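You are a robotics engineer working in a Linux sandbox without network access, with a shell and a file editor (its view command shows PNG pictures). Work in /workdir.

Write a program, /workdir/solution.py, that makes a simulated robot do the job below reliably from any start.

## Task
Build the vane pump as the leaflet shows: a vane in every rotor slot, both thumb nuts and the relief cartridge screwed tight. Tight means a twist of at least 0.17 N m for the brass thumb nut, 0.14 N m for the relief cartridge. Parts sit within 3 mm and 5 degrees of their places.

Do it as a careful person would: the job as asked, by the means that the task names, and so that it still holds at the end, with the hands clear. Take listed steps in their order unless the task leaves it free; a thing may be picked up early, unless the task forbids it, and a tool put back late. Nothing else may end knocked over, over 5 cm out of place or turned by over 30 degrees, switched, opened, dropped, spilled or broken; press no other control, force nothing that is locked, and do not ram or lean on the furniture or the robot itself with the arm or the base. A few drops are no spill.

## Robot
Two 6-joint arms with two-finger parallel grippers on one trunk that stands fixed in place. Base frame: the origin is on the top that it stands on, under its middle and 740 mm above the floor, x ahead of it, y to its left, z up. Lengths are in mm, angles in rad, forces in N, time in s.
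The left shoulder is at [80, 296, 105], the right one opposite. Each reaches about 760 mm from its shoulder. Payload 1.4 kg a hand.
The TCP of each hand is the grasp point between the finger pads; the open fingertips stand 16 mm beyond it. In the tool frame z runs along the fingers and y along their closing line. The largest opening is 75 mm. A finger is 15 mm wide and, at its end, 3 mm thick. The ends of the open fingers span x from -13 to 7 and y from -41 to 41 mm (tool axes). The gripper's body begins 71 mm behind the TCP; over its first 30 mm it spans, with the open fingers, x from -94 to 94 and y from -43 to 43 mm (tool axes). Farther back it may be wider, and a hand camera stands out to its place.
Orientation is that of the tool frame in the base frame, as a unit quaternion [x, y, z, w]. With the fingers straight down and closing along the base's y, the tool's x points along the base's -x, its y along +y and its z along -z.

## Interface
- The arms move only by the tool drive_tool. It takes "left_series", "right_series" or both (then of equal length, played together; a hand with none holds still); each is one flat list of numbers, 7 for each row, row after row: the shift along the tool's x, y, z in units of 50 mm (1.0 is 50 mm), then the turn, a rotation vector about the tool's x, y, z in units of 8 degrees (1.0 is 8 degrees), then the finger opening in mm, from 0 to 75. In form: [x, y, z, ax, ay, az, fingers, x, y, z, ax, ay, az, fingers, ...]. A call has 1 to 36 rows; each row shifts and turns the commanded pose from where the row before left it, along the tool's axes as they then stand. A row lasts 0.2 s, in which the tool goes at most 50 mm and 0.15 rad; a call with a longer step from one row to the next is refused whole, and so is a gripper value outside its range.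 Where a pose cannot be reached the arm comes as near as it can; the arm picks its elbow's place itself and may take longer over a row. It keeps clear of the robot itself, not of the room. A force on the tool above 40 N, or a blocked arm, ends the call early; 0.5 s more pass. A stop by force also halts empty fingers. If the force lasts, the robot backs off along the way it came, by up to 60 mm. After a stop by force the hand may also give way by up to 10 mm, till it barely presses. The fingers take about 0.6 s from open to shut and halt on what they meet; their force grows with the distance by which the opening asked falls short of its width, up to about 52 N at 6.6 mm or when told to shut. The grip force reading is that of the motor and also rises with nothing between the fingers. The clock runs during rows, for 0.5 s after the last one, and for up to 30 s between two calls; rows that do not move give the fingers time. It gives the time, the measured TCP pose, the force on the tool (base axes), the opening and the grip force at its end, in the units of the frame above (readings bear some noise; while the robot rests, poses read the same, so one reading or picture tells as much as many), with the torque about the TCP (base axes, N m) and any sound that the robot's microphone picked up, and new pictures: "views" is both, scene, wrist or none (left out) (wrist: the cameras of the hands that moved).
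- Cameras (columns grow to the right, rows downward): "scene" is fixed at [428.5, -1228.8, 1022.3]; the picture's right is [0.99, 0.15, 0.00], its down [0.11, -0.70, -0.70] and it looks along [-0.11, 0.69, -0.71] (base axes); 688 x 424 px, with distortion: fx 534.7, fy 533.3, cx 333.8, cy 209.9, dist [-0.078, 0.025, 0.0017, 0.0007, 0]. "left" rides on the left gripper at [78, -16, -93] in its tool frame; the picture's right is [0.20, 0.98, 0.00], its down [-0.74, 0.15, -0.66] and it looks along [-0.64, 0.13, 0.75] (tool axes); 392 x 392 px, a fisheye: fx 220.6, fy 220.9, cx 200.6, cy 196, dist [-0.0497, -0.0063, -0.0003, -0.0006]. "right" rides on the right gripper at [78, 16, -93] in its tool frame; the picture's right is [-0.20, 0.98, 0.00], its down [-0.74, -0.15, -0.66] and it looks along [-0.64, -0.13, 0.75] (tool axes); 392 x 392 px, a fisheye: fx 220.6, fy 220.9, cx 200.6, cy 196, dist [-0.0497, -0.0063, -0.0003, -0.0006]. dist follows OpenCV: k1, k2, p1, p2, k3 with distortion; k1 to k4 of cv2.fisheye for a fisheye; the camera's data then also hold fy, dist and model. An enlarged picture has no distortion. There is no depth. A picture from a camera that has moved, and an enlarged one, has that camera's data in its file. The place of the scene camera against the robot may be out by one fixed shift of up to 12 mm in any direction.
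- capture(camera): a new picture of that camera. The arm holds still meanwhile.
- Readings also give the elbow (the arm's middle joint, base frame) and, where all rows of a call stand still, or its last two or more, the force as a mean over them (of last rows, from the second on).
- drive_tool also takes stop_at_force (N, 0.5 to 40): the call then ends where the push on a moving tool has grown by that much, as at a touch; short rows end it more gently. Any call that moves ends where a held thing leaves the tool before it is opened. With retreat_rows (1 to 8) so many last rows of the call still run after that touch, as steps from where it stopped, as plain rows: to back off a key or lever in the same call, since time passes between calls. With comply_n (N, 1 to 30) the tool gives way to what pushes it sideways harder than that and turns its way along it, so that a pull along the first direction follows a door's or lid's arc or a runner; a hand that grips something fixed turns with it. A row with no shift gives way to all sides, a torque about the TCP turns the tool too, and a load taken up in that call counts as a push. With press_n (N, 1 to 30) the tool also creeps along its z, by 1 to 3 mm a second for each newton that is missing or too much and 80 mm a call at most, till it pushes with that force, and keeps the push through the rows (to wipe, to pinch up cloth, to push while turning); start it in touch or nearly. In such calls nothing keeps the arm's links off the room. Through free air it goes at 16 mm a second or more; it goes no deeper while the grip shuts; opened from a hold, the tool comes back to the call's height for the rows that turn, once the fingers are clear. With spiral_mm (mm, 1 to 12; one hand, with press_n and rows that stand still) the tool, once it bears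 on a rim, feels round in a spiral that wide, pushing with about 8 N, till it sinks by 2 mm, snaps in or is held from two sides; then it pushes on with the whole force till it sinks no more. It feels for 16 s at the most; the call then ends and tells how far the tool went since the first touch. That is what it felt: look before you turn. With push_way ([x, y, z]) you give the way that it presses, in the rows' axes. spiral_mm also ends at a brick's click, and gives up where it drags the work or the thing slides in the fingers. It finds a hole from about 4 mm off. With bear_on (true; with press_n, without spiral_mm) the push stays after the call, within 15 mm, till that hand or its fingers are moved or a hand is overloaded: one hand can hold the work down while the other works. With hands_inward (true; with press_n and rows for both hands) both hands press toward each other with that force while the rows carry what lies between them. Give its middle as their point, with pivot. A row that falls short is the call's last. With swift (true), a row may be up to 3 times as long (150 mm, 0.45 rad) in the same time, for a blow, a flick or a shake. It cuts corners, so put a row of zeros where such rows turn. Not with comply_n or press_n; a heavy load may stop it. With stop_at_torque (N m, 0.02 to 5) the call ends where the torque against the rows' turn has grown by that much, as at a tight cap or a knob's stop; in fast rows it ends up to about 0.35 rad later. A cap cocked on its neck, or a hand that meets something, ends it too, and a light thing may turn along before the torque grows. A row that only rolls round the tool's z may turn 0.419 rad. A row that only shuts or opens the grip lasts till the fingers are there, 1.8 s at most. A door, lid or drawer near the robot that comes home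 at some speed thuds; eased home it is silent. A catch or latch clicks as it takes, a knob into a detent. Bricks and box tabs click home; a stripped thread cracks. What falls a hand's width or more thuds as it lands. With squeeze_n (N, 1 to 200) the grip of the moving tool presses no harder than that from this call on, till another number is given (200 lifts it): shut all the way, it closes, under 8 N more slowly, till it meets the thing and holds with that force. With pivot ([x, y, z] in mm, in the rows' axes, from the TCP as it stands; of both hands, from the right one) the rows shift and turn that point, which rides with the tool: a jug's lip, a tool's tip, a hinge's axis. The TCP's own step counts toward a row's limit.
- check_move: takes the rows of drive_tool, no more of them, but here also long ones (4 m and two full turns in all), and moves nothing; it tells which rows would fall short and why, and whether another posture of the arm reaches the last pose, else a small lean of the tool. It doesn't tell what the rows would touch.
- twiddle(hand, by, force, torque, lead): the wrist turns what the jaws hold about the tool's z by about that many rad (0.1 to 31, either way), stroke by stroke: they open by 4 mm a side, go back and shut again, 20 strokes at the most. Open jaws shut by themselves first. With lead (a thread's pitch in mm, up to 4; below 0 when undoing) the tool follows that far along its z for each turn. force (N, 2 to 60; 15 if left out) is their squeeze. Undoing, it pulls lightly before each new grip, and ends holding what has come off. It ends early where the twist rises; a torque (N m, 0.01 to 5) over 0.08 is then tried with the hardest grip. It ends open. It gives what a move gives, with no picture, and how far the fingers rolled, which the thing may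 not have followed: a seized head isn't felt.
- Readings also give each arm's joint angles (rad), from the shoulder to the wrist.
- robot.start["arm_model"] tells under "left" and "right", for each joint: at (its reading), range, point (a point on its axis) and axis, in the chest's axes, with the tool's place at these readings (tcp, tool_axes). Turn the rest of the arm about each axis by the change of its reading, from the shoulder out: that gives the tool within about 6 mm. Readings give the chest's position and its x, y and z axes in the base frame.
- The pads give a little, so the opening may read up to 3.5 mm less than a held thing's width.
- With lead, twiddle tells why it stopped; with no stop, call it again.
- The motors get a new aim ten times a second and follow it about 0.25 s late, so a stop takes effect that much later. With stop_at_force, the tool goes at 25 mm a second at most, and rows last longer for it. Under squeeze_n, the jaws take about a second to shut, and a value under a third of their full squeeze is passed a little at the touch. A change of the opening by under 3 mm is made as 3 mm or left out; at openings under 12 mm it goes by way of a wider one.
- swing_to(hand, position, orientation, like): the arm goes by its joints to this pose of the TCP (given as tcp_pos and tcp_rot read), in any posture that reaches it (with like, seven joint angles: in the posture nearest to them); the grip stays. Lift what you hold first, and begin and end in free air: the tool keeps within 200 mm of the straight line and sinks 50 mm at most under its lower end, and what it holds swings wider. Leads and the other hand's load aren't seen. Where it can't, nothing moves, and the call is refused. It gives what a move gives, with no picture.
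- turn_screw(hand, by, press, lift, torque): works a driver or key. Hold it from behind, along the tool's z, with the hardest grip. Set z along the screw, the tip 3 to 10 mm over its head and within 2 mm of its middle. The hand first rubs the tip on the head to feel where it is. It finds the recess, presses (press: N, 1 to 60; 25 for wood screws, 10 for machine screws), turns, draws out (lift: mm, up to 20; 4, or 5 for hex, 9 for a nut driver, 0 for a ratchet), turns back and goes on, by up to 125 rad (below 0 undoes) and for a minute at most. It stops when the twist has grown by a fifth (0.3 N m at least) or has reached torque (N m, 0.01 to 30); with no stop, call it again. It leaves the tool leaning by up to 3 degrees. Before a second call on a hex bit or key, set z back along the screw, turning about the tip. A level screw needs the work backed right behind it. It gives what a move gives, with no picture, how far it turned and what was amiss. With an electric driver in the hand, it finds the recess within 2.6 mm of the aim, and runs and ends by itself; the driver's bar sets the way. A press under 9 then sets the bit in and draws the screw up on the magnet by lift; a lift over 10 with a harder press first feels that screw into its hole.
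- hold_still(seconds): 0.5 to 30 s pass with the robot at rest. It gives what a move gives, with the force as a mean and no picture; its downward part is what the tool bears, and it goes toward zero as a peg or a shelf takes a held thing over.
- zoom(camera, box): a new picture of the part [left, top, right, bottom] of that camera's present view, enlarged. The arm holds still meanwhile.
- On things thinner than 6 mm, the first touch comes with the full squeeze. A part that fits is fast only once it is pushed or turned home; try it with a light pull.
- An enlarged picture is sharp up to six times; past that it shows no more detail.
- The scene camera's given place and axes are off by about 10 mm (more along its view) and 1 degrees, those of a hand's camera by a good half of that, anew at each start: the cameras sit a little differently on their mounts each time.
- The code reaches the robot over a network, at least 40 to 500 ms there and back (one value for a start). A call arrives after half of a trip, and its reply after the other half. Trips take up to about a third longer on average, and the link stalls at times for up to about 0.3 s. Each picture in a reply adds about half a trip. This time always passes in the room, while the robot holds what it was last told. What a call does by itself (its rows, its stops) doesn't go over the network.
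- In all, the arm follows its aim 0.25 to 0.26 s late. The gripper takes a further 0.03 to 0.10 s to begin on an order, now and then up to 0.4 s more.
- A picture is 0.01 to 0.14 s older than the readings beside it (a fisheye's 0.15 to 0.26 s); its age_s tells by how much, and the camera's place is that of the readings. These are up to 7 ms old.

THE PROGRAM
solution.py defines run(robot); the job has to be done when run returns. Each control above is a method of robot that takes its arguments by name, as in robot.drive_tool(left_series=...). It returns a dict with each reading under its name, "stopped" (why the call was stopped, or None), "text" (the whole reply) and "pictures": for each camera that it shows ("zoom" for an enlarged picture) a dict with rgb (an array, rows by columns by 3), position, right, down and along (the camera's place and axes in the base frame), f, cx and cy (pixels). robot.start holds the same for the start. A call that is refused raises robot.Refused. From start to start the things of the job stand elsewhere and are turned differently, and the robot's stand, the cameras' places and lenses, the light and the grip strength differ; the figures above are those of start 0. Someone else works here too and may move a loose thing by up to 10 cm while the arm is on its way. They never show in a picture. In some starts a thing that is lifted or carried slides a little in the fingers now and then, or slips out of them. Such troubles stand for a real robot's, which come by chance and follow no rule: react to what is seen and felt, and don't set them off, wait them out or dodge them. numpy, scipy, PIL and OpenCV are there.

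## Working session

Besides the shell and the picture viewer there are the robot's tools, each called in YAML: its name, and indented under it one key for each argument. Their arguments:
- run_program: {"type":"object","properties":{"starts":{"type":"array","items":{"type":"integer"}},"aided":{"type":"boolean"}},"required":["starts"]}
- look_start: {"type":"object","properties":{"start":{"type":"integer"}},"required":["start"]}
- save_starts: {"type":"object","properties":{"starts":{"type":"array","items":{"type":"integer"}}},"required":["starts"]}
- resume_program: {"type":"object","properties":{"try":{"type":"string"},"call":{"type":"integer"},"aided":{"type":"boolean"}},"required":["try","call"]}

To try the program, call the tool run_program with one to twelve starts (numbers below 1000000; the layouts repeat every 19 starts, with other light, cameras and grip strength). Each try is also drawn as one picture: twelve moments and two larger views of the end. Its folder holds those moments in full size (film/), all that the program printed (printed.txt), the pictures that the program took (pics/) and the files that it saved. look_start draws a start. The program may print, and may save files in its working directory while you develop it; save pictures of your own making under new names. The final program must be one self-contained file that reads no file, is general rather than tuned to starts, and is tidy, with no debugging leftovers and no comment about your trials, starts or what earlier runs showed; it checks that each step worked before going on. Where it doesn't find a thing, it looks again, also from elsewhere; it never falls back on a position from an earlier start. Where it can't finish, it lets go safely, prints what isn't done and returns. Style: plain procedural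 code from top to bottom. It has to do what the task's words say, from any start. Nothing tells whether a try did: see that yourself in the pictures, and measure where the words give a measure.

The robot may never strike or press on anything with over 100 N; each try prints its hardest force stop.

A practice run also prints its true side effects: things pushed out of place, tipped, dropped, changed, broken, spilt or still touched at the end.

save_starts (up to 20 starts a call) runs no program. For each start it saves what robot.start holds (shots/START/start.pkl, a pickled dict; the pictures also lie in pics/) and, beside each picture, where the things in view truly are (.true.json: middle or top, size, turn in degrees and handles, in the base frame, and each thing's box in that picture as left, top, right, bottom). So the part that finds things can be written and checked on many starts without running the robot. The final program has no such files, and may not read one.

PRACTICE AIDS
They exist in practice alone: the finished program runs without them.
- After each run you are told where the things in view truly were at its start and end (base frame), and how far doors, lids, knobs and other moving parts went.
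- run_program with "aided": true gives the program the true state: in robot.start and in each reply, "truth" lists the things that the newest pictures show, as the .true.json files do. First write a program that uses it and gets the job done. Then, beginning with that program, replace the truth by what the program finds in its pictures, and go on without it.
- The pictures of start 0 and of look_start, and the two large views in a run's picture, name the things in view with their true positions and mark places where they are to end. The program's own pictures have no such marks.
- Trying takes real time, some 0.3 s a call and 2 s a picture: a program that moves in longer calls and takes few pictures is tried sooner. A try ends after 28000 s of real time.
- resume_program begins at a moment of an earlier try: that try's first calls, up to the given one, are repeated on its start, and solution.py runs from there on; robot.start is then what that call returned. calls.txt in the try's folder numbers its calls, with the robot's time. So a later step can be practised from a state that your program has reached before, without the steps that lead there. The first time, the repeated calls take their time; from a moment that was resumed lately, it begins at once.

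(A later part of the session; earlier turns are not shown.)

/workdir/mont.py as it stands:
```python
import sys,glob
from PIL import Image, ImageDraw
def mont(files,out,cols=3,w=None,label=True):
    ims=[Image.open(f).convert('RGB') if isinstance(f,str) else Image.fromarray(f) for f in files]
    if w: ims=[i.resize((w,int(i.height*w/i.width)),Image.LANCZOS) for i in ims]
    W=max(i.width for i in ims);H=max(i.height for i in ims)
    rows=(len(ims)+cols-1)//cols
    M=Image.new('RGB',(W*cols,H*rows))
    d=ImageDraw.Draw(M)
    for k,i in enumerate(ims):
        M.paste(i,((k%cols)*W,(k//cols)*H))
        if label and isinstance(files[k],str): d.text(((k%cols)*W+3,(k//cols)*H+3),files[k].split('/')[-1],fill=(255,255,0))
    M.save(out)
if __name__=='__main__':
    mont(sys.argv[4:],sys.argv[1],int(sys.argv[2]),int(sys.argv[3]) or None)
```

run_program:
  starts: [1,2,9,10,4,18]
  aided: true

```text
start 1: the program ran to its end; ended at 84 s after 90 calls; force stops 0; side effects: none; picture: runs/006_start1/film.png
truly, at the start (base frame, mm): bronze port plate middle [317.0, 173.0, 4.0], turned -5.0 degrees; cam ring middle [424.0, 68.0, 12.0], turned -161.0 degrees; slotted rotor middle [189.0, -61.0, 12.0], turned 152.0 degrees; pump vane middle [211.0, -313.0, 16.0], turned -1.0 degrees; pump vane middle [211.0, -353.0, 16.0], turned -1.0 degrees; pump vane middle [210.0, -393.0, 16.0], turned -1.0 degrees; pump vane middle [210.0, -433.0, 16.0], turned -1.0 degrees; pump vane middle [251.0, -313.0, 16.0], turned -1.0 degrees; pump vane middle [251.0, -353.0, 16.0], turned -1.0 degrees; pump vane middle [250.0, -393.0, 16.0], turned -1.0 degrees; pump vane middle [250.0, -433.0, 16.0], turned -1.0 degrees; clear pump cover middle [345.0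, 316.0, 6.0], turned -149.0 degrees; brass thumb nut middle [219.0, -157.0, 7.0], turned 33.0 degrees; brass thumb nut middle [380.0, -145.0, 7.0], turned 39.0 degrees; relief cartridge middle [397.0, -297.0, 13.0], turned 148.0 degrees; vane holder middle [230.0, -373.0, 6.0], turned -91.0 degrees
truly, at the end (base frame, mm): bronze port plate middle [317.0, 173.0, 4.0], turned -5.0 degrees; cam ring middle [424.0, 68.0, 12.0], turned -161.0 degrees; slotted rotor middle [189.0, -61.0, 12.0], turned 152.0 degrees; pump vane middle [211.0, -313.0, 16.0], turned -1.0 degrees; pump vane middle [211.0, -353.0, 16.0], turned -1.0 degrees; pump vane middle [210.0, -393.0, 16.0], turned -1.0 degrees; pump vane middle [210.0, -433.0, 16.0], turned -1.0 degrees; pump vane middle [251.0, -313.0, 16.0], turned -1.0 degrees; pump vane middle [251.0, -353.0, 16.0], turned -1.0 degrees; pump vane middle [250.0, -393.0, 16.0], turned -1.0 degrees; pump vane middle [250.0, -433.0, 16.0], turned -1.0 degrees; clear pump cover middle [345.0, 316.0, 6.0], turned -149.0 degrees; brass thumb nut middle [219.0, -157.0, 7.0], turned 33.0 degrees; brass thumb nut middle [380.0, -145.0, 7.0], turned 39.0 degrees; relief cartridge middle [397.0, -297.0, 13.0], turned 148.0 degrees; leaflet middle [608.0, -57.0, 133.0], turned -90.0 degrees
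0.4 ] [ -6.35  15.29 -10.83  -3.87 -10.8  -10.17]
7 [ 0.62  0.49  1.18  1.41  0.01 -0.57] [ -6.46  17.88 -11.32   1.87   3.02 -13.78]
8 [ 0.67  0.41  1.32  1.42  0.01 -1.4 ] [  6.7  -20.33   7.45   7.47  -8.8  -15.3 ]
9 [ 0.56  0.19  1.54  1.38 -0.   -1.41] [ -9.79 -13.67  14.98 -18.06  -4.57  -6.76]
10 [ 0.58  0.19  1.62  1.33 -0.   -1.9 ] [  3.73   0.19   9.52 -10.12   2.2   -7.71]
11 [ 0.51  0.19  1.61  1.31 -0.   -0.96] [-10.88   8.43  -9.95 -13.21  11.91  16.51]
12 [ 0.68  0.47  1.23  1.44 -0.    0.21] [  3.77  21.19 -22.91  14.31   0.2   12.82]
13 [ 0.49  0.01  1.85  1.23  0.08 -1.31] [-10.89 -12.08  10.38  -6.88  12.05 -14.78]
14 [ 0.66  0.23  1.58  1.33  0.01 -1.29] [ -3.98  12.8  -15.42   6.21  -8.8   14.85]
15 [ 0.6   0.23  1.53  1.33  0.11 -1.92] [-11.03 -17.33 -13.75   3.65  12.2  -11.1 ]
16 [ 0.63  0.25  1.46  1.43  0.01 -1.46] [ 6.83  9.5  -1.78 -1.12 -8.8   9.14]
17 [ 0.49  0.21  1.46  1.43 -0.17 -1.55] [ -2.15  -8.21 -12.51 -12.87 -11.78 -14.55]
18 [ 0.5   0.07  1.63  1.45 -0.02 -1.93] [  1.34 -16.16  15.3   -0.55  16.2   -8.5 ]
19 [ 0.67  0.03  1.74  1.25 -0.18 -1.7 ] [  4.3  -11.79   9.88 -11.91 -12.11  16.21]
20 [ 0.66  0.04  1.67  1.43 -0.01 -1.92] [ -8.69  11.67 -15.14   7.06  14.2  -11.29]
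21 [ 0.44 -0.02  1.85  1.1  -0.03 -1.87] [ -8.99 -11.89   3.85  -9.84  -4.88  14.42]
22 [ 0.5   0.21  1.55  1.37 -0.01 -1.66] [  2.19  15.55 -18.4    8.44  10.2   11.92]
23 [ 0.53  0.1   1.62  1.38 -0.08 -1.59] [  2.92 -11.28  12.5    7.55  -8.6   12.53]
24 [ 0.66  0.22  1.55  1.38 -0.01 -1.75] [  3.8   12.59 -22.69   2.69  12.2   -8.82]
25 [ 0.47  0.33  1.44  1.4   0.09 -1.44] [ -0.25  13.3  -16.14   9.61  13.65  12.19]
26 [ 0.59  0.29  1.49  1.38  0.01 -1.63] [  4.77 -14.6    5.75  -3.56 -11.8  -17.33]
27 [ 0.5   0.29  1.54  1.25  0.16 -1.65] [ -2.67   4.13   2.74  -5.66  12.72 -10.52]
28 [ 0.69  0.19  1.54  1.41  0.01 -1.78] [  2.15  -3.94  -1.18  11.71 -11.8  -11.24]
29 [ 0.47  0.12  1.63  1.31 -0.05 -1.69] [ -1.73 -18.37  19.85 -16.73  -5.82   4.99]
30 [ 0.59  0.14  1.63  1.34 -0.01 -1.9 ] [  0.66  16.77  12.2    6.61   9.2  -13.37]
31 [ 0.46  0.11  1.58  1.37 -0.04 -1.6 ] [ -4.87  -8.22 -20.52   9.16 -11.11  12.  ]
32 [ 0.63  0.11  1.6   1.43 -0.01 -1.86] [  2.45  -8.31   4.23  10.67  10.2  -12.27]
33 [ 0.57  0.11  1.66  1.44 -0.05 -1.89] [-7.8  14.59 15.24 -2.19 -5.39 -9.9 ]
34 [ 0.44  0.11  1.64  1.4  -0.01 -1.69] [ -5.12  12.5  -11.21 -10.7   10.2   13.36]
35 [ 0.66  0.44  1.25  1.38 -0.01 -1.11] [  2.04  20.93 -25.04  -3.17   8.9   14.77]

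start 2: the program ran to its end; ended at 87 s after 90 calls; force stops 0; side effects: none; picture: runs/006_start2/film.png
truly, at the start (base frame, mm): bronze port plate middle [125.0, -64.0, 4.0], turned 153.0 degrees; cam ring middle [433.0, -156.0, 12.0], turned -148.0 degrees; slotted rotor middle [369.0, -14.0, 12.0], turned 106.0 degrees; pump vane middle [139.0, -426.0, 16.0], turned 33.0 degrees; pump vane middle [161.0, -460.0, 16.0], turned 33.0 degrees; pump vane middle [182.0, -493.0, 16.0], turned 33.0 degrees; pump vane middle [204.0, -527.0, 16.0], turned 33.0 degrees; pump vane middle [173.0, -404.0, 16.0], turned 33.0 degrees; pump vane middle [194.0, -438.0, 16.0], turned 33.0 degrees; pump vane middle [216.0, -472.0, 16.0], turned 33.0 degrees; pump vane middle [238.0, -505.0, 16.0], turned 33.0 degrees; clear pump cover middle [364.0, 178.0, 6.0], turned 66.0 degrees; brass thumb nut middle [98.0, -175.0, 7.0], turned 14.0 degrees; brass thumb nut middle [328.0, -386.0, 7.0], turned -163.0 degrees; relief cartridge middle [223.0, -640.0, 13.0], turned -35.0 degrees; vane holder middle [188.0, -466.0, 6.0], turned -57.0 degrees
truly, at the end (base frame, mm): bronze port plate middle [125.0, -64.0, 4.0], turned 153.0 degrees; cam ring middle [433.0, -156.0, 12.0], turned -148.0 degrees; slotted rotor middle [369.0, -14.0, 12.0], turned 106.0 degrees; pump vane middle [139.0, -426.0, 16.0], turned 33.0 degrees; pump vane middle [161.0, -460.0, 16.0], turned 33.0 degrees; pump vane middle [182.0, -493.0, 16.0], turned 33.0 degrees; pump vane middle [204.0, -527.0, 16.0], turned 33.0 degrees; pump vane middle [173.0, -404.0, 16.0], turned 33.0 degrees; pump vane middle [194.0, -438.0, 16.0], turned 33.0 degrees; pump vane middle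 [216.0, -472.0, 16.0], turned 33.0 degrees; pump vane middle [238.0, -505.0, 16.0], turned 33.0 degrees; clear pump cover middle [364.0, 178.0, 6.0], turned 66.0 degrees; brass thumb nut middle [98.0, -175.0, 7.0], turned 14.0 degrees; brass thumb nut middle [328.0, -386.0, 7.0], turned -163.0 degrees; relief cartridge middle [223.0, -640.0, 13.0], turned -35.0 degrees; vane holder middle [188.0, -466.0, 6.0], turned -57.0 degrees
0.01  1.89] [ -5.61 -20.75  15.05 -13.71  11.8   12.45]
7 [-0.91  0.45  1.25  1.33  0.08  1.7 ] [  0.14 -26.93  20.66 -20.63   8.35 -10.85]
8 [-0.91  0.5   1.2   1.42  0.01  1.72] [ -0.46  10.73  -3.72   9.58 -14.2   10.54]
9 [-0.91  0.5   1.2   1.35 -0.09  1.76] [  5.76 -38.26  19.47 -21.14 -14.04   9.21]
10 [-0.88  0.5   1.2   1.44 -0.01  1.92] [ 2.9   7.27 -4.17  2.49 13.8   9.61]
11 [-0.89  0.53  1.06  1.43  0.    1.4 ] [ -5.98  10.41   0.62 -18.18   7.12 -13.29]
12 [-0.89  0.5   1.21  1.45 -0.    1.71] [  3.05 -39.24  26.94  -2.11   1.8   10.05]
13 [-0.9   0.53  1.11  1.44 -0.04  1.71] [ -6.69  13.4    1.55  -0.03 -11.97 -10.59]
14 [-0.83  0.51  1.2   1.44 -0.01  1.92] [  5.47 -21.58  -0.01   6.18   8.8    9.27]
15 [-0.97  0.35  1.24  1.42  0.14  1.93] [ -2.12 -15.62  19.41 -19.2   14.51  -7.31]
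16 [-0.93  0.48  1.24  1.42  0.01  1.82] [  1.55  12.92 -19.09  10.77 -14.2  -13.05]
17 [-0.92  0.47  1.22  1.42  0.06  1.94] [ 2.88 -6.06 -8.39 -1.81 14.78 12.59]
18 [-0.86  0.47  1.22  1.44  0.01  1.94] [  1.07  -4.39   7.98   1.   -12.2    0.39]
19 [-0.9   0.49  1.17  1.4   0.09  1.49] [ -1.28  17.57 -15.41 -13.86   9.78 -19.74]
20 [-0.89  0.47  1.28  1.41  0.01  1.72] [  3.39 -21.27   5.75   1.11 -12.2   12.43]
21 [-0.93  0.65  0.91  1.4   0.03  1.21] [ -6.85  25.96 -27.07  19.11   8.63  -8.16]
22 [-0.89  0.46  1.29  1.42  0.01  1.83] [ -0.56 -37.67  22.84 -10.57 -10.2   13.32]
23 [-0.94  0.46  1.15  1.39  0.13  1.31] [ -4.64   2.67   3.33 -23.21  14.27 -12.52]
24 [-0.91  0.46  1.25  1.41  0.01  1.87] [  3.88  -2.01  24.94   0.66 -12.2    9.92]
25 [-0.9   0.46  1.26  1.32 -0.    1.28] [  2.58  10.06   1.91 -14.49 -13.2  -10.23]
26 [-0.88  0.46  1.27  1.41 -0.    1.84] [  3.98 -21.35  15.79   5.15   1.8    9.95]
27 [-0.92  0.46  1.22  1.34  0.    1.4 ] [ -3.52  10.14 -14.82 -11.87   6.31 -12.31]
28 [-0.88  0.46  1.25  1.42 -0.    1.83] [ 3.26 -4.08 21.45  2.23  1.8  14.06]
29 [-0.88  0.47  1.25  1.37 -0.03  1.94] [  0.72  14.17  10.78 -19.82 -13.43   3.92]
30 [-0.86  0.47  1.25  1.41 -0.01  1.88] [  3.64  12.39  -4.25   3.46   8.8  -13.6 ]
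31 [-0.86  0.52  1.14  1.35 -0.02  1.4 ] [ -0.26  15.03  -2.78 -18.52 -15.97 -15.65]
32 [-0.91  0.53  1.18  1.44 -0.01  1.68] [ -5.89 -22.99  17.71   8.87  11.8   14.41]
33 [-0.89  0.54  1.1   1.38  0.05  1.17] [  2.23  16.26  -9.57 -10.41  11.14 -10.12]
34 [-0.91  0.49  1.23  1.44  0.01  1.78] [ -4.72 -33.    19.62   2.97 -12.2   11.13]
35 [-0.91  0.44  1.33  1.22  0.02  1.62] [  2.19 -35.38  26.4  -18.15   9.28 -14.52]

start 9: the program ran to its end; ended at 79 s after 90 calls; force stops 0; side effects: none; picture: runs/006_start9/film.png
truly, at the start (base frame, mm): bronze port plate middle [282.0, 169.0, 4.0], turned 113.0 degrees; cam ring middle [432.0, -95.0, 12.0], turned 47.0 degrees; slotted rotor middle [126.0, -46.0, 12.0], turned -75.0 degrees; pump vane middle [178.0, -232.0, 16.0], turned 14.0 degrees; pump vane middle [188.0, -271.0, 16.0], turned 14.0 degrees; pump vane middle [197.0, -309.0, 16.0], turned 14.0 degrees; pump vane middle [207.0, -348.0, 16.0], turned 14.0 degrees; pump vane middle [217.0, -222.0, 16.0], turned 14.0 degrees; pump vane middle [226.0, -261.0, 16.0], turned 14.0 degrees; pump vane middle [236.0, -300.0, 16.0], turned 14.0 degrees; pump vane middle [245.0, -339.0, 16.0], turned 14.0 degrees; clear pump cover middle [237.0, 323.0, 6.0], turned 28.0 degrees; brass thumb nut middle [451.0, -455.0, 7.0], turned 3.0 degrees; brass thumb nut middle [123.0, -432.0, 7.0], turned 10.0 degrees; relief cartridge middle [326.0, -256.0, 13.0], turned -27.0 degrees; cartridge holder middle [365.0, -425.0, 9.0], turned -90.0 degrees
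truly, at the end (base frame, mm): bronze port plate middle [282.0, 169.0, 4.0], turned 113.0 degrees; cam ring middle [432.0, -95.0, 12.0], turned 47.0 degrees; slotted rotor middle [126.0, -46.0, 12.0], turned -75.0 degrees; pump vane middle [178.0, -232.0, 16.0], turned 14.0 degrees; pump vane middle [188.0, -271.0, 16.0], turned 14.0 degrees; pump vane middle [197.0, -309.0, 16.0], turned 14.0 degrees; pump vane middle [207.0, -348.0, 16.0], turned 14.0 degrees; pump vane middle [217.0, -222.0, 16.0], turned 14.0 degrees; pump vane middle [226.0, -261.0, 16.0], turned 14.0 degrees; pump vane middle [236.0, -300.0, 16.0], turned 14.0 degrees; pump vane middle [245.0, -339.0, 16.0], turned 14.0 degrees; clear pump cover middle [237.0, 323.0, 6.0], turned 28.0 degrees; brass thumb nut middle [451.0, -455.0, 7.0], turned 3.0 degrees; brass thumb nut middle [123.0, -432.0, 7.0], turned 10.0 degrees; relief cartridge middle [326.0, -256.0, 13.0], turned -27.0 degrees; cartridge holder middle [365.0, -425.0, 9.0], turned -90.0 degrees
1.43 -0.01 -1.74] [ -1.45   8.47 -16.39   7.51  10.8   -4.12]
7 [-1.23  0.41  1.25  1.43  0.02 -1.9 ] [  4.9  -12.79  -0.28   2.35  11.29 -11.33]
8 [-1.23  0.4   1.32  1.43  0.01 -1.9 ] [  9.51 -16.04  15.25  -9.62  -9.2    3.86]
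9 [-1.26  0.41  1.33  1.42  0.13 -1.81] [ -3.93 -10.67   6.81 -12.69   9.72   7.82]
10 [-1.22  0.4   1.33  1.41  0.01 -1.84] [  2.07   0.77   0.32  -3.5   -9.2  -12.64]
11 [-1.05  0.49  1.2   1.36 -0.02 -1.88] [ -2.79  13.22  -0.88 -13.77 -10.49  -3.89]
12 [-1.18  0.5   1.2   1.44 -0.01 -1.77] [  0.5  -12.14  16.84   1.9    8.8    5.95]
13 [-1.14  0.59  0.98  1.43 -0.1  -1.2 ] [  4.96  22.78 -16.38  -0.84  -6.34  10.11]
14 [-1.21  0.52  1.2   1.44 -0.01 -1.79] [ -6.98 -25.82  11.78  -0.37  10.8  -15.69]
15 [-1.15  0.76  0.79  1.44  0.11 -1.16] [ 4.07 22.15 -3.82 -0.2   8.35 11.35]
16 [-1.23  0.41  1.34  1.41  0.01 -1.93] [ -4.66 -20.56   8.07  -2.92  -7.2   -8.55]
17 [-1.09  0.4   1.32  1.31 -0.13 -1.87] [  6.33  -8.04 -15.24  -5.27 -12.34   5.77]
18 [-1.19  0.47  1.23  1.42 -0.01 -1.82] [-3.53 17.54 -9.1   8.15  8.8   9.17]
19 [-1.18  0.47  1.23  1.24 -0.04 -1.62] [  4.58 -17.72  -1.87 -16.22 -11.18  10.76]
20 [-1.23  0.47  1.22  1.44 -0.   -1.62] [ -1.98  15.63 -12.12   5.09   4.8   -5.34]
21 [-1.22  0.48  1.2   1.42  0.12 -1.81] [  3.53  10.55  -3.98 -12.49   9.36 -14.17]
22 [-1.24  0.47  1.26  1.43  0.01 -1.83] [ -9.25 -26.24   5.64   7.2  -10.2   -7.85]
23 [-1.25  0.57  1.09  1.38  0.1  -1.28] [ -4.33  22.36 -14.54  -8.8    9.77   7.39]
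24 [-1.26  0.49  1.22  1.44  0.01 -1.54] [ -1.6  -16.43  10.73   5.29 -12.2  -18.89]
25 [-1.16  0.49  1.19  1.38  0.01 -1.82] [  4.29 -14.5  -16.42   2.41  -4.25 -16.81]
26 [-1.18  0.5   1.19  1.43  0.01 -1.57] [  2.12  29.18 -29.43  15.85  -7.2    1.99]
27 [-1.13  0.6   1.01  1.41  0.02 -1.79] [  5.69  33.23 -43.3   14.99   6.72 -17.54]
28 [-1.19  0.51  1.19  1.44  0.01 -1.78] [  3.23 -15.56   5.76   7.4  -10.2    3.84]
29 [-1.24  0.38  1.29  1.38 -0.03 -1.94] [ -3.71 -19.56  18.29 -10.    -9.62  -9.85]
30 [-1.19  0.39  1.3   1.41 -0.01 -1.94] [ 6.04 10.25 23.78  6.57  8.8   2.74]
31 [-1.21  0.39  1.3   1.4  -0.08 -1.81] [ -5.41   6.99  11.92 -14.03 -14.98   7.71]
32 [-1.24  0.45  1.28  1.41 -0.01 -1.68] [ -4.03  16.68 -14.24   8.15  10.8   11.71]
33 [-1.14  0.5   1.14  1.41 -0.1  -1.83] [  3.22  24.4  -20.8   -4.72 -14.27 -10.89]
34 [-1.18  0.51  1.15  1.44 -0.01 -1.71] [-1.63 21.27  7.05 10.28  6.8   5.33]
35 [-1.13  0.39  1.23  1.44 -0.06 -1.93] [  2.25  -9.6   12.31  -6.43 -11.13 -14.05]

start 10: the program ran to its end; ended at 104 s after 90 calls; force stops 0; side effects: none; picture: runs/006_start10/film.png
truly, at the start (base frame, mm): bronze port plate middle [75.0, -147.0, 4.0], turned -45.0 degrees; cam ring middle [391.0, 36.0, 12.0], turned 84.0 degrees; slotted rotor middle [215.0, -37.0, 12.0], turned -40.0 degrees; pump vane middle [171.0, -388.0, 16.0], turned 1.0 degrees; pump vane middle [172.0, -428.0, 16.0], turned 1.0 degrees; pump vane middle [173.0, -468.0, 16.0], turned 1.0 degrees; pump vane middle [174.0, -508.0, 16.0], turned 1.0 degrees; pump vane middle [211.0, -387.0, 16.0], turned 1.0 degrees; pump vane middle [212.0, -427.0, 16.0], turned 1.0 degrees; pump vane middle [213.0, -467.0, 16.0], turned 1.0 degrees; pump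 vane middle [214.0, -507.0, 16.0], turned 1.0 degrees; clear pump cover middle [464.0, 144.0, 6.0], turned -6.0 degrees; brass thumb nut middle [400.0, -154.0, 7.0], turned -50.0 degrees; brass thumb nut middle [400.0, -308.0, 7.0], turned 10.0 degrees; relief cartridge middle [468.0, -449.0, 13.0], turned 56.0 degrees; vane holder middle [193.0, -447.0, 6.0], turned -89.0 degrees
truly, at the end (base frame, mm): bronze port plate middle [75.0, -147.0, 4.0], turned -45.0 degrees; cam ring middle [391.0, 36.0, 12.0], turned 84.0 degrees; slotted rotor middle [215.0, -37.0, 12.0], turned -40.0 degrees; pump vane middle [171.0, -388.0, 16.0], turned 1.0 degrees; pump vane middle [172.0, -428.0, 16.0], turned 1.0 degrees; pump vane middle [173.0, -468.0, 16.0], turned 1.0 degrees; pump vane middle [174.0, -508.0, 16.0], turned 1.0 degrees; pump vane middle [211.0, -387.0, 16.0], turned 1.0 degrees; pump vane middle [212.0, -427.0, 16.0], turned 1.0 degrees; pump vane middle [213.0, -467.0, 16.0], turned 1.0 degrees; pump vane middle [214.0, -507.0, 16.0], turned 1.0 degrees; clear pump cover middle [464.0, 144.0, 6.0], turned -6.0 degrees; brass thumb nut middle [400.0, -154.0, 7.0], turned -50.0 degrees; brass thumb nut middle [400.0, -308.0, 7.0], turned 10.0 degrees; relief cartridge middle [468.0, -449.0, 13.0], turned 56.0 degrees; leaflet middle [576.0, -187.0, 133.0], turned -98.0 degrees
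0.69  0.3   1.48  1.37 -0.01  0.35] [  6.67  13.52 -13.4   -7.53   9.2   10.4 ]
7 [ 0.44  0.06  1.72  1.24  0.1  -0.52] [ -3.34 -13.98  13.23 -13.79   8.38 -12.22]
8 [ 0.66  0.31  1.46  1.37  0.01 -0.54] [ -0.57  16.07 -22.14  11.67 -13.8   -6.21]
9 [ 0.65  0.31  1.48  1.37  0.02 -0.35] [ -5.24 -14.37   3.28  -2.87   7.53   9.22]
10 [0.69 0.31 1.49 1.36 0.01 0.51] [  6.67 -12.77   9.98  -9.62 -13.8   11.84]
11 [ 0.82 -0.07  1.86  1.26 -0.12  1.88] [  6.31 -12.92   9.17 -10.55 -17.5   11.13]
12 [ 1.01 -0.06  1.86  1.32 -0.01  1.91] [ 4.82 14.47  1.47  6.65  9.2   6.06]
13 [ 0.88  0.19  1.52  1.37 -0.04  1.29] [ -8.52  20.03 -22.27  10.59  -8.73  -8.61]
14 [ 0.83  0.19  1.62  1.33 -0.01  0.67] [-7.88  6.92  4.23 -9.56  9.2  -5.62]
15 [ 1.01  0.15  1.65  1.3  -0.13  0.79] [  2.52 -17.27   9.59 -10.79 -13.61  13.56]
16 [ 0.88  0.1   1.63  1.43 -0.01  1.76] [ -5.4  -15.77 -17.73  11.09  10.2    9.94]
17 [ 0.79  0.1   1.6   1.39 -0.1   0.59] [ -8.19   5.79 -20.47  -9.32 -13.35 -12.23]
18 [ 0.47  0.19  1.59  1.36 -0.01 -0.88] [ -6.61  18.58 -19.62  -3.36  14.2  -12.07]
19 [ 0.47  0.22  1.51  1.42  0.01 -1.52] [  1.89  17.68 -18.61  10.67   9.62 -13.79]
20 [ 0.4   0.22  1.51  1.41  0.   -1.08] [-8.72 16.23 -8.21 -9.42 -3.8  11.01]
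21 [0.48 0.26 1.4  1.32 0.09 0.13] [  6.38  16.38 -19.46  -8.46  13.18  13.74]
22 [0.81 0.28 1.48 1.35 0.01 1.33] [  5.4   18.87   3.25   7.47 -11.8   12.23]
23 [ 0.96  0.38  1.38  1.41 -0.16  0.37] [  6.22  16.02 -17.28   9.71 -16.43 -11.49]
24 [ 0.33  0.34  1.39  1.42 -0.01 -0.84] [ -1.25 -16.7   -2.94  11.22  10.2  -13.26]
25 [ 0.54  0.1   1.61  1.43 -0.05 -1.79] [  6.69 -11.82   4.57   1.84 -11.14 -10.74]
26 [ 0.64  0.28  1.5   1.36 -0.01 -0.75] [  6.34  26.68 -33.71   0.62  12.2   12.88]
27 [ 0.29 -0.13  1.98  1.13  0.16 -1.39] [ -2.52 -11.32   8.54 -10.75  11.88 -11.59]
28 [ 0.6   0.32  1.4   1.42  0.01 -0.26] [  4.56  16.28 -18.53   9.84 -11.8   11.08]
29 [ 0.56  0.26  1.49  1.29  0.02 -0.37] [ -3.95 -13.05   7.07 -10.29   9.48 -13.99]
30 [1.03 0.2  1.52 1.42 0.01 1.1 ] [  6.09 -12.86   1.21  11.25 -13.8    8.1 ]
31 [ 0.69  0.38  1.24  1.41  0.03 -0.1 ] [ -6.26  20.59 -22.58   7.48  10.33 -13.29]
32 [ 0.45  0.12  1.62  1.41  0.01 -0.53] [ -5.7  -14.57   8.07  -6.9  -10.8  -12.37]
33 [ 0.49  0.12  1.63  1.2  -0.05 -0.74] [  2.05 -14.52   4.45  -6.54 -16.92  -5.07]
34 [ 0.66  0.29  1.5   1.34 -0.01 -0.79] [ -3.1   10.5  -22.89  13.98  10.2   -2.19]
35 [ 0.35  0.23  1.58  1.22 -0.01 -0.58] [ -1.31 -20.55   7.46  -8.66   6.56  10.79]

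start 4: the program ran to its end; ended at 110 s after 90 calls; force stops 0; side effects: none; picture: runs/006_start4/film.png
truly, at the start (base frame, mm): bronze port plate middle [251.0, 63.0, 4.0], turned 125.0 degrees; cam ring middle [473.0, -144.0, 12.0], turned -141.0 degrees; slotted rotor middle [197.0, -105.0, 12.0], turned -162.0 degrees; pump vane middle [359.0, -368.0, 16.0], turned 15.0 degrees; pump vane middle [369.0, -407.0, 16.0], turned 15.0 degrees; pump vane middle [379.0, -445.0, 16.0], turned 15.0 degrees; pump vane middle [389.0, -484.0, 16.0], turned 15.0 degrees; pump vane middle [398.0, -358.0, 16.0], turned 15.0 degrees; pump vane middle [408.0, -396.0, 16.0], turned 15.0 degrees; pump vane middle [418.0, -435.0, 16.0], turned 15.0 degrees; pump vane middle [428.0, -474.0, 16.0], turned 15.0 degrees; clear pump cover middle [162.0, 194.0, 6.0], turned 7.0 degrees; brass thumb nut middle [317.0, -28.0, 7.0], turned -150.0 degrees; brass thumb nut middle [504.0, -237.0, 7.0], turned -51.0 degrees; relief cartridge middle [532.0, -473.0, 13.0], turned 45.0 degrees; vane holder middle [394.0, -421.0, 6.0], turned -75.0 degrees
truly, at the end (base frame, mm): bronze port plate middle [251.0, 63.0, 4.0], turned 125.0 degrees; cam ring middle [473.0, -144.0, 12.0], turned -141.0 degrees; slotted rotor middle [197.0, -105.0, 12.0], turned -162.0 degrees; pump vane middle [359.0, -368.0, 16.0], turned 15.0 degrees; pump vane middle [369.0, -407.0, 16.0], turned 15.0 degrees; pump vane middle [379.0, -445.0, 16.0], turned 15.0 degrees; pump vane middle [389.0, -484.0, 16.0], turned 15.0 degrees; pump vane middle [398.0, -358.0, 16.0], turned 15.0 degrees; pump vane middle [408.0, -396.0, 16.0], turned 15.0 degrees; pump vane middle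 [418.0, -435.0, 16.0], turned 15.0 degrees; pump vane middle [428.0, -474.0, 16.0], turned 15.0 degrees; clear pump cover middle [162.0, 194.0, 6.0], turned 7.0 degrees; brass thumb nut middle [317.0, -28.0, 7.0], turned -150.0 degrees; brass thumb nut middle [504.0, -237.0, 7.0], turned -51.0 degrees; relief cartridge middle [532.0, -473.0, 13.0], turned 45.0 degrees; vane holder middle [394.0, -421.0, 6.0], turned -75.0 degrees
-11.08]
6 [ 0.02  0.22  1.57  1.36  0.01 -1.04] [ -3.3  -16.92   5.27  -6.76  -6.8  -11.39]
7 [ 0.24  0.13  1.61  1.35 -0.   -1.09] [ 2.82 -9.55 -1.1  -4.12 -8.34 -8.41]
8 [ 0.25  0.21  1.61  1.34 -0.   -1.  ] [  7.52  14.69 -28.11  -1.99   0.2   13.68]
9 [ 0.25  0.14  1.61  1.42 -0.02 -1.76] [  2.25 -14.8   -3.14  11.56  -7.09 -13.82]
10 [ 0.38  0.48  1.22  1.43 -0.01 -0.37] [  1.64  24.84 -29.07  12.82  12.2   16.97]
11 [ 0.35  0.24  1.52  1.36 -0.1  -0.16] [ -5.26 -11.46  11.75 -12.24 -10.63  10.88]
12 [ 0.53  0.33  1.41  1.39 -0.01  0.24] [ -0.91  19.71 -20.69  13.57   7.2   16.44]
13 [ 0.09  0.26  1.5   1.43  0.05 -0.46] [  0.58 -17.8    1.82  10.92  11.18 -15.04]
14 [0.51 0.33 1.4  1.42 0.01 0.85] [  5.91  14.81 -12.22  -5.99  -8.8   16.04]
15 [ 0.42  0.33  1.4   1.42 -0.01  0.28] [ -6.9   -9.38 -15.57   4.8   -7.09 -13.73]
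16 [ 0.42  0.31  1.48  1.37 -0.01 -0.29] [ -2.48 -20.37   9.2   -2.24   5.2  -16.43]
17 [ 0.1   0.22  1.55  1.34 -0.05 -1.44] [ -7.77 -19.83  11.93 -11.2   -7.63  -9.4 ]
18 [ 0.16  0.03  1.74  1.38 -0.01 -1.87] [  3.74 -17.97  11.7    7.86  10.2  -12.4 ]
19 [ 0.15 -0.11  1.86  1.25  0.11 -1.56] [ -8.04 -12.42   6.8   -6.63  15.74  17.86]
20 [ 0.28  0.29  1.44  1.4   0.01 -0.16] [  5.71  12.3  -13.05   6.34  -6.8    9.38]
21 [ 0.07  0.21  1.57  1.3   0.   -0.93] [ -0.64 -17.99  12.38 -13.3   -2.81 -21.53]
22 [0.4  0.32 1.45 1.36 0.   0.43] [  6.13  20.81 -20.79   8.57  -4.8   10.01]
23 [ 0.57 -0.07  1.83  1.31 -0.05  1.16] [ 1.82 -4.24 -1.86 -2.72 -9.56 15.02]
24 [ 0.53  0.17  1.65  1.32 -0.01  1.28] [ -8.05  19.78 -29.2   13.02  14.2   14.09]
25 [0.34 0.15 1.64 1.24 0.02 0.22] [ -3.68  -7.85  -9.2   -4.93   6.74 -18.88]
26 [0.48 0.15 1.64 1.32 0.01 1.45] [  3.87  15.16   0.42   9.01 -10.8   16.72]
27 [ 0.42  0.29  1.47  1.4  -0.05  0.62] [ -3.64  19.56 -21.47   9.09  -7.07 -15.77]
28 [ 0.41  0.18  1.53  1.43 -0.01  0.47] [ -6.27 -11.14   2.96  10.78  12.2  -10.92]
29 [ 0.53  0.16  1.6   1.27 -0.11  0.83] [  3.04 -21.28   9.89  -7.26  -7.86  12.95]
30 [ 0.42  0.52  1.19  1.44 -0.01  0.43] [ -2.37   7.69  -8.73   4.63   5.2  -16.98]
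31 [ 0.75  0.16  1.6   1.4  -0.01  1.32] [  5.02 -26.03  14.64  -7.02  -5.12  11.91]
32 [ 0.7   0.1   1.68  1.38 -0.01  1.32] [ -0.27 -17.72   8.17  -2.86   5.2   -7.72]
33 [0.35 0.22 1.52 1.38 0.03 0.08] [ -6.73  16.19 -20.17   8.9   11.04 -15.41]
34 [0.45 0.18 1.66 1.32 0.01 0.64] [  5.56 -12.71  -0.04  -1.66  -8.8   14.  ]
35 [0.54 0.03 1.81 1.37 0.01 1.28] [  7.76 -18.26  18.68  -1.01   2.66  12.47]

start 18: the program ran to its end; ended at 112 s after 90 calls; force stops 0; side effects: none; picture: runs/006_start18/film.png
truly, at the start (base frame, mm): bronze port plate middle [471.0, -158.0, 4.0], turned -82.0 degrees; cam ring middle [108.0, -44.0, 12.0], turned 63.0 degrees; slotted rotor middle [298.0, -45.0, 12.0], turned -13.0 degrees; pump vane middle [432.0, -397.0, 16.0], turned 43.0 degrees; pump vane middle [459.0, -427.0, 16.0], turned 43.0 degrees; pump vane middle [486.0, -456.0, 16.0], turned 43.0 degrees; pump vane middle [513.0, -485.0, 16.0], turned 43.0 degrees; pump vane middle [461.0, -370.0, 16.0], turned 43.0 degrees; pump vane middle [488.0, -399.0, 16.0], turned 43.0 degrees; pump vane middle [515.0, -429.0, 16.0], turned 43.0 degrees; pump vane middle [543.0, -458.0, 16.0], turned 43.0 degrees; clear pump cover middle [247.0, 171.0, 6.0], turned 15.0 degrees; brass thumb nut middle [416.0, -513.0, 7.0], turned 106.0 degrees; brass thumb nut middle [466.0, -290.0, 7.0], turned -153.0 degrees; relief cartridge middle [523.0, -327.0, 13.0], turned 119.0 degrees; leaflet middle [694.0, 227.0, 133.0], turned 135.0 degrees
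truly, at the end (base frame, mm): bronze port plate middle [471.0, -158.0, 4.0], turned -82.0 degrees; cam ring middle [108.0, -44.0, 12.0], turned 63.0 degrees; slotted rotor middle [298.0, -45.0, 12.0], turned -13.0 degrees; pump vane middle [432.0, -397.0, 16.0], turned 43.0 degrees; pump vane middle [459.0, -427.0, 16.0], turned 43.0 degrees; pump vane middle [486.0, -456.0, 16.0], turned 43.0 degrees; pump vane middle [513.0, -485.0, 16.0], turned 43.0 degrees; pump vane middle [461.0, -370.0, 16.0], turned 43.0 degrees; pump vane middle [488.0, -399.0, 16.0], turned 43.0 degrees; pump vane middle [515.0, -429.0, 16.0], turned 43.0 degrees; pump vane middle [543.0, -458.0, 16.0], turned 43.0 degrees; clear pump cover middle [247.0, 171.0, 6.0], turned 15.0 degrees; brass thumb nut middle [416.0, -513.0, 7.0], turned 106.0 degrees; brass thumb nut middle [466.0, -290.0, 7.0], turned -153.0 degrees; relief cartridge middle [523.0, -327.0, 13.0], turned 119.0 degrees; vane holder middle [487.0, -428.0, 6.0], turned -47.0 degrees
0.24  0.24  1.54  1.35  0.01 -0.03] [ -4.19  19.67 -19.67  10.6  -11.8  -15.76]
7 [ 0.56  0.27  1.52  1.32 -0.07 -0.04] [  1.92  13.98  -9.85 -13.66  -8.8  -13.93]
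8 [ 0.24  0.11  1.65  1.38 -0.01 -1.2 ] [ -4.88 -18.21   7.66   9.14   7.2  -14.76]
9 [ 0.26  0.11  1.62  1.3  -0.06 -0.76] [  6.41 -16.05 -12.24 -14.04  -8.17  10.34]
10 [-0.04 -0.1   1.88  1.35 -0.01 -1.56] [ -4.05 -17.14  11.47   7.26  10.2  -10.63]
11 [ 0.21  0.03  1.61  1.36 -0.09 -0.98] [  4.06  17.11 -21.95  10.04  -8.51  13.75]
12 [ 0.18  0.23  1.5   1.41 -0.01 -1.09] [ -7.06  16.36 -18.95   6.18   7.2  -15.01]
13 [ 0.4   0.1   1.65  1.24  0.   -0.57] [  2.22 -15.92  10.29 -10.95   5.19  15.1 ]
14 [ 0.16 -0.03  1.79  1.38  0.   -1.84] [ -2.99 -12.72  11.13   5.18  -1.8  -20.54]
15 [ 0.04  0.15  1.62  1.39 -0.04 -1.  ] [ -6.14  13.71 -15.26   4.71  -7.24  15.5 ]
16 [ 0.05  0.04  1.73  1.39 -0.01 -1.31] [  7.4  -13.61  16.33 -13.13   9.2  -14.57]
17 [ 0.03  0.14  1.57  1.41  0.07 -0.61] [ -4.61  17.41 -18.33  10.95   6.44   9.22]
18 [0.41 0.43 1.28 1.42 0.01 0.38] [  2.87  23.95 -26.84  12.49 -11.8   10.86]
19 [0.39 0.35 1.44 1.37 0.03 0.11] [ -9.2  -22.2    9.69  -7.9    9.2   -9.96]
20 [0.62 0.24 1.48 1.42 0.01 0.83] [  3.49 -18.13  13.6    8.12  -8.8   11.35]
21 [ 0.19  0.28  1.35  1.43  0.   -0.17] [ -4.86  15.23 -12.72   4.3    4.22 -11.76]
22 [ 0.    0.    1.71  1.44  0.   -1.39] [ -3.93 -16.26  11.96  -2.1   -1.8  -19.77]
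23 [ 0.53  0.21  1.48  1.33 -0.12 -0.05] [  3.69  18.32 -13.51  -5.67 -11.2   11.75]
24 [ 0.27  0.2   1.6   1.33 -0.01 -0.96] [ -4.79   0.27   7.35  -5.04   5.2  -15.65]
25 [ 0.28  0.01  1.75  1.32 -0.05 -1.2 ] [  7.72  -7.38  10.37  -6.41 -15.31 -21.56]
26 [ 0.03  0.07  1.67  1.4  -0.01 -1.83] [ -1.72  11.46 -18.04  11.17   7.2  -19.52]
27 [ 0.13  0.22  1.6   1.3  -0.   -1.18] [  2.92  19.57 -20.93  -2.05   7.88   9.64]
28 [ 0.16  0.21  1.55  1.41 -0.   -1.52] [  5.49 -21.43 -14.48   5.5    2.2  -17.83]
29 [ 0.41  0.31  1.38  1.44 -0.06 -0.53] [  6.    17.37 -11.63   3.72 -13.39   9.99]
30 [ 0.36  0.31  1.39  1.44 -0.01  0.07] [-5.13 -9.76  5.52  3.83  9.2  15.47]
31 [0.34 0.31 1.41 1.41 0.04 0.57] [-5.3   0.57  8.28 -9.74  6.6  11.23]
32 [0.5  0.2  1.62 1.33 0.01 0.47] [  0.64 -13.06   6.5   -4.85  -6.8  -13.04]
33 [ 0.17  0.21  1.63  1.32  0.06 -1.12] [ -5.05  20.78 -22.95   1.64   7.23 -12.75]
34 [ 0.19  0.21  1.56  1.36  0.01 -1.29] [  4.84  20.03 -22.01  12.58  -8.8  -13.17]
35 [ 0.33  0.31  1.38  1.4  -0.07  0.09] [  4.28  23.59 -22.86  10.53  -9.02  14.27]
```

```bash
cd /workdir; python3 - <<'E'
import pickle,sys
from mont import mont
d=pickle.load(open('runs/006_start10/data.pkl','rb'))
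S=d['shots']
print([(s['tag'],round(s['pic']['f'])) for s in S])
mont([s['pic']['rgb'] for s in S[:12]]+[s['pic']['rgb'] for s in S[14:22]],'v/a.png',5)
E
```

```text
[('tip', 1073), ('tip', 1019), ('fingers', 158), ('tip', 1076), ('tip', 1044), ('tip', 1082), ('tip', 1066), ('tip', 1084), ('fingers', 158), ('tip', 1073), ('tip', 1019), ('fingers', 158), ('pump', 1782), ('pump', 125), ('pump', 134), ('pump', 135), ('pump', 147), ('pump', 132), ('pump', 246), ('pump', 129), ('pump', 257), ('pump', 271), ('pump', 277), ('pump', 209), ('pump', 262), ('pump', 91), ('pump', 149), ('pump', 156), ('pump', 255), ('pump', 128), ('pump', 300), ('pump', 131), ('pump', 253), ('pump', 207), ('pump', 130), ('pump', 155), ('pump', 150), ('pump', 91), ('pump', 300), ('pump', 260), ('pump', 240), ('pump', 262), ('pump', 229), ('pump', 253), ('pump', 144), ('pump', 278), ('pump', 129), ('pump', 250), ('pump', 91)]
```

View /workdir/v/a.png

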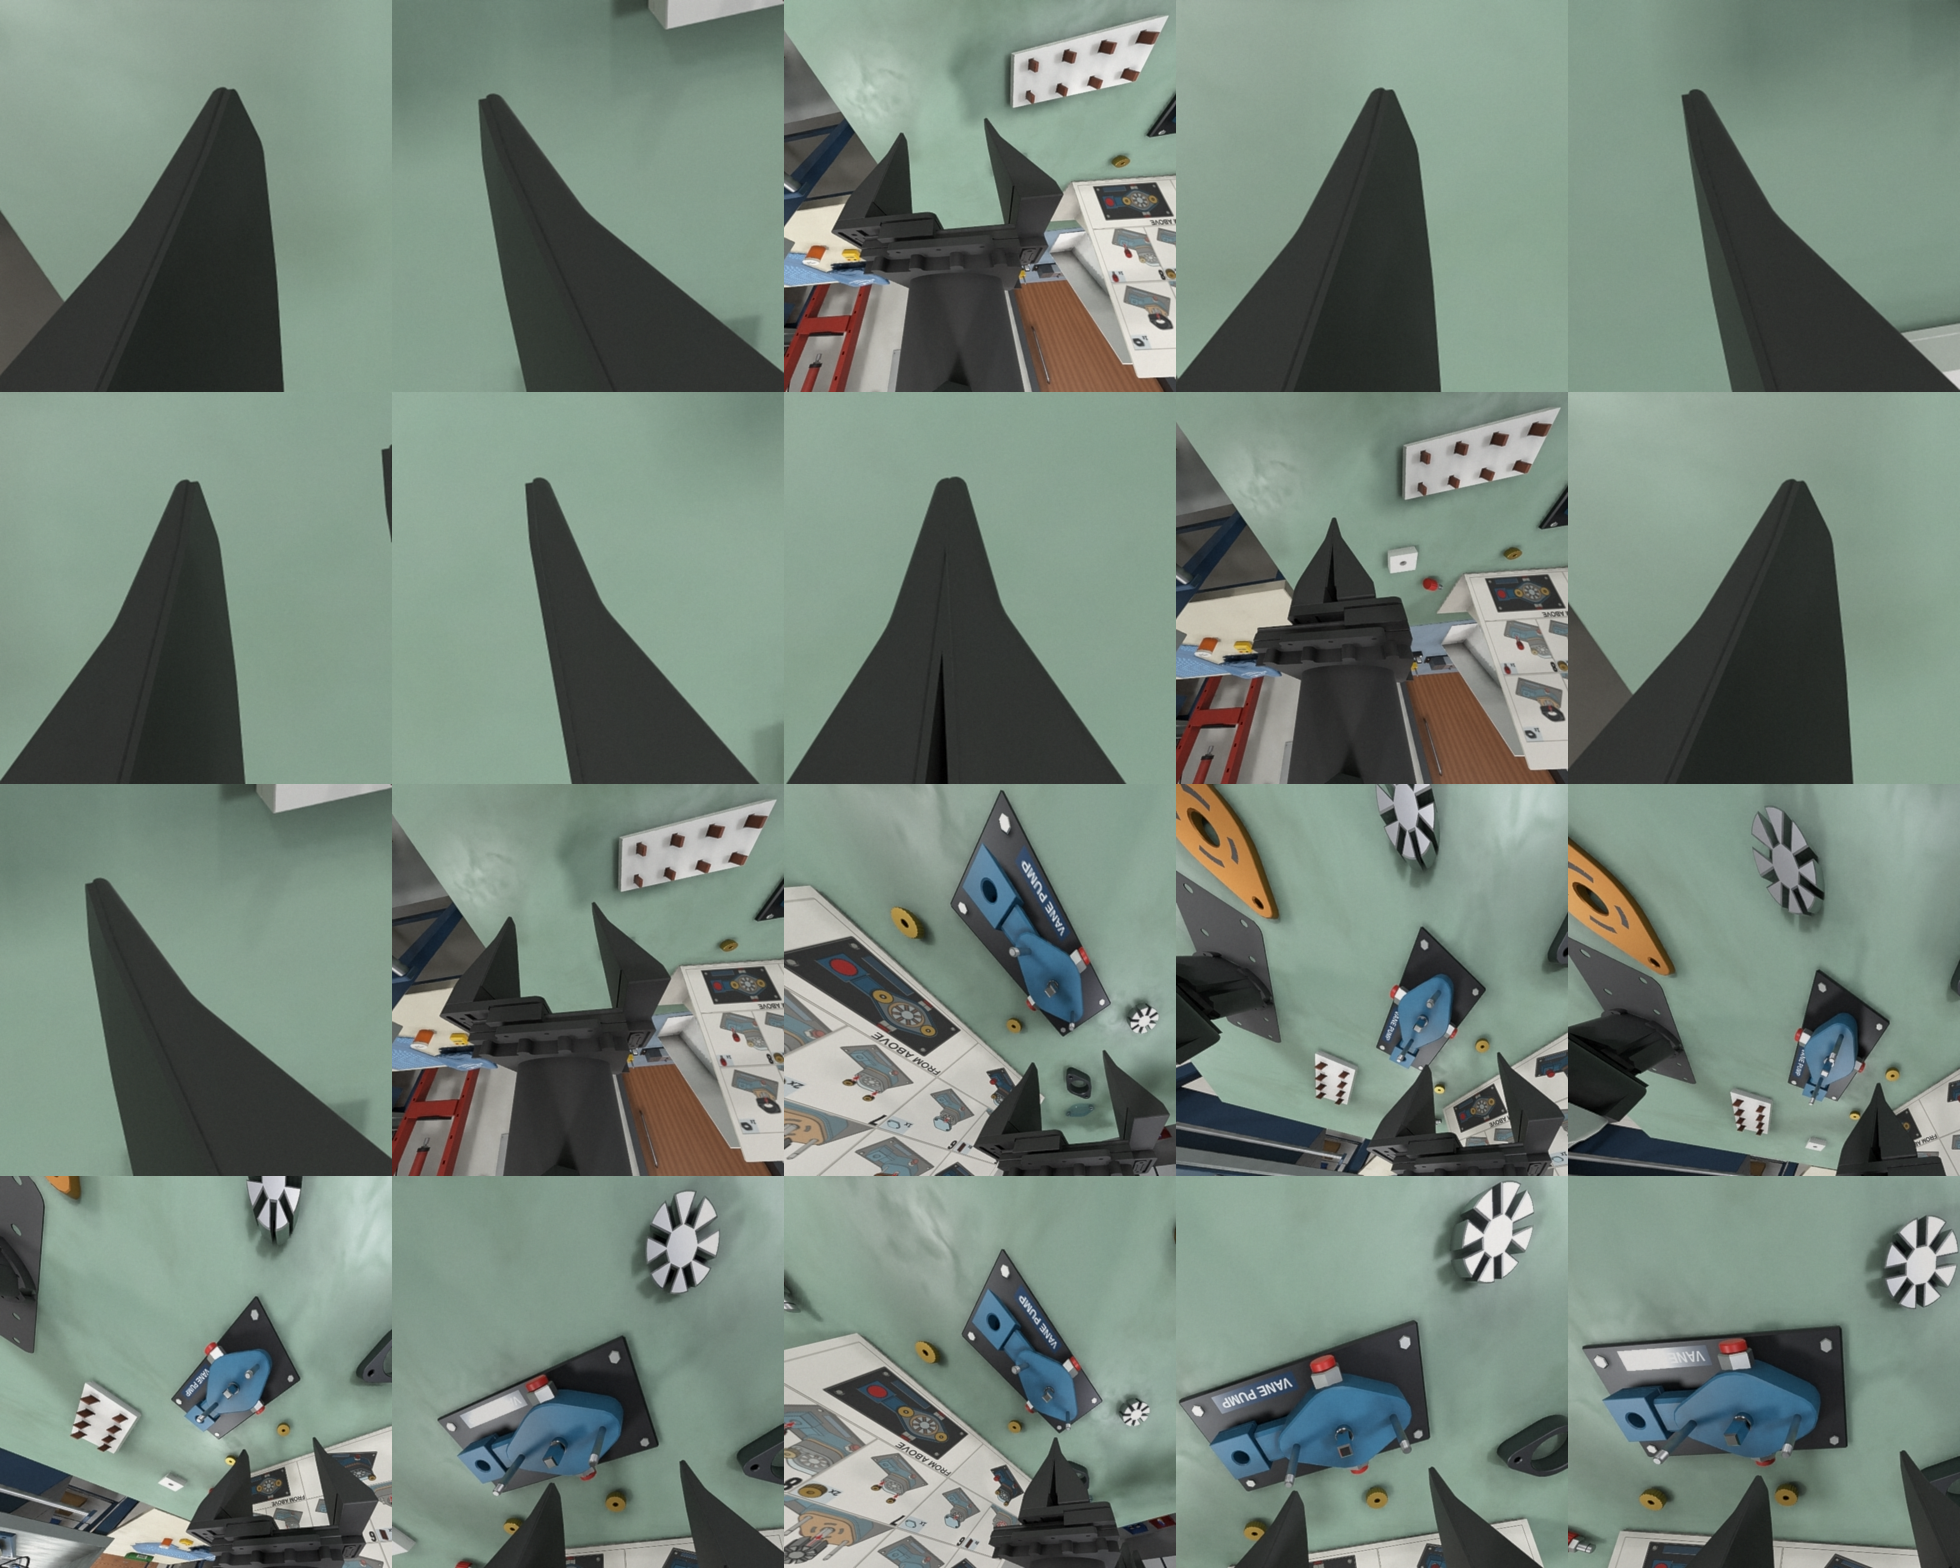

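```bash
cd /workdir; python3 - <<'E'
import pickle,sys,json,numpy as np
sys.path.insert(0,'dev')
from lib0 import *
def ray(c,u,v):
    return np.array(c['along'])+(u-c['cx'])/c['f']*np.array(c['right'])+(v-c['cy'])/c['f']*np.array(c['down'])
def bp(c,u,v,z):
    d=ray(c,u,v);o=np.array(c['position']);return o+d*(z-o[2])/d[2]
def height(c,u,v,P):
    d=ray(c,u,v);o=np.array(c['position']);t=((P[:2]-o[:2])@d[:2])/(d[:2]@d[:2]);return (o+d*t)[2]
c=json.load(open('runs/002_start1/pics/006_zoom.json'))
C=np.array([bp(c,*p,6) for p in [(113,256),(393,34),(530,136),(250,377)]]);print(C, height(c,250,377,bp(c,250,382,0)))
print([bp(c,*p,9) for p in [(142,250),(392,50),(502,133),(253,345)]])
for z in (30,34,36,38): print(z,[bp(c,*p,z) for p in [(226,232),(347,135),(288,185),(419,87)]])
print(height(c,222,165,bp(c,226,232,36)),height(c,345,68,bp(c,347,135,36)),height(c,286,143,bp(c,288,185,36)))
from mont import mont
import cv2
L=[]
for s in (1,2,4,18):
    d=pickle.load(open(f'runs/006_start{s}/data.pkl','rb'))
    L.append(cv2.resize(d['shots'][12]['pic']['rgb'][40:380,130:560],None,fx=2,fy=2,interpolation=cv2.INTER_CUBIC))
mont(L,'v/a.png',2)
E
```

```text
[[ 348.27   40.34    6.  ]
 [ 352.24 -157.24    6.  ]
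 [ 254.38 -160.15    6.  ]
 [ 249.85   38.1     6.  ]] 4.607272948479249
[array([339.21,  28.92,   9.  ]), array([ 343.06, -147.53,    9.  ]), array([ 264.35, -149.58,    9.  ]), array([260.46,  26.36,   9.  ])]
30 [array([306.59,   0.8 ,  30.  ]), array([307.75, -81.48,  30.  ]), array([305.98, -39.57,  30.  ]), array([ 304.02, -128.7 ,   30.  ])]
34 [array([304.4 ,   2.43,  34.  ]), array([305.55, -79.48,  34.  ]), array([303.79, -37.76,  34.  ]), array([ 301.84, -126.49,   34.  ])]
36 [array([303.3 ,   3.24,  36.  ]), array([304.46, -78.49,  36.  ]), array([302.69, -36.86,  36.  ]), array([ 300.74, -125.39,   36.  ])]
38 [array([302.2 ,   4.05,  38.  ]), array([303.36, -77.49,  38.  ]), array([301.6 , -35.95,  38.  ]), array([ 299.65, -124.29,   38.  ])]
90.8762879832359 89.92121413150676 70.63429468882146
```

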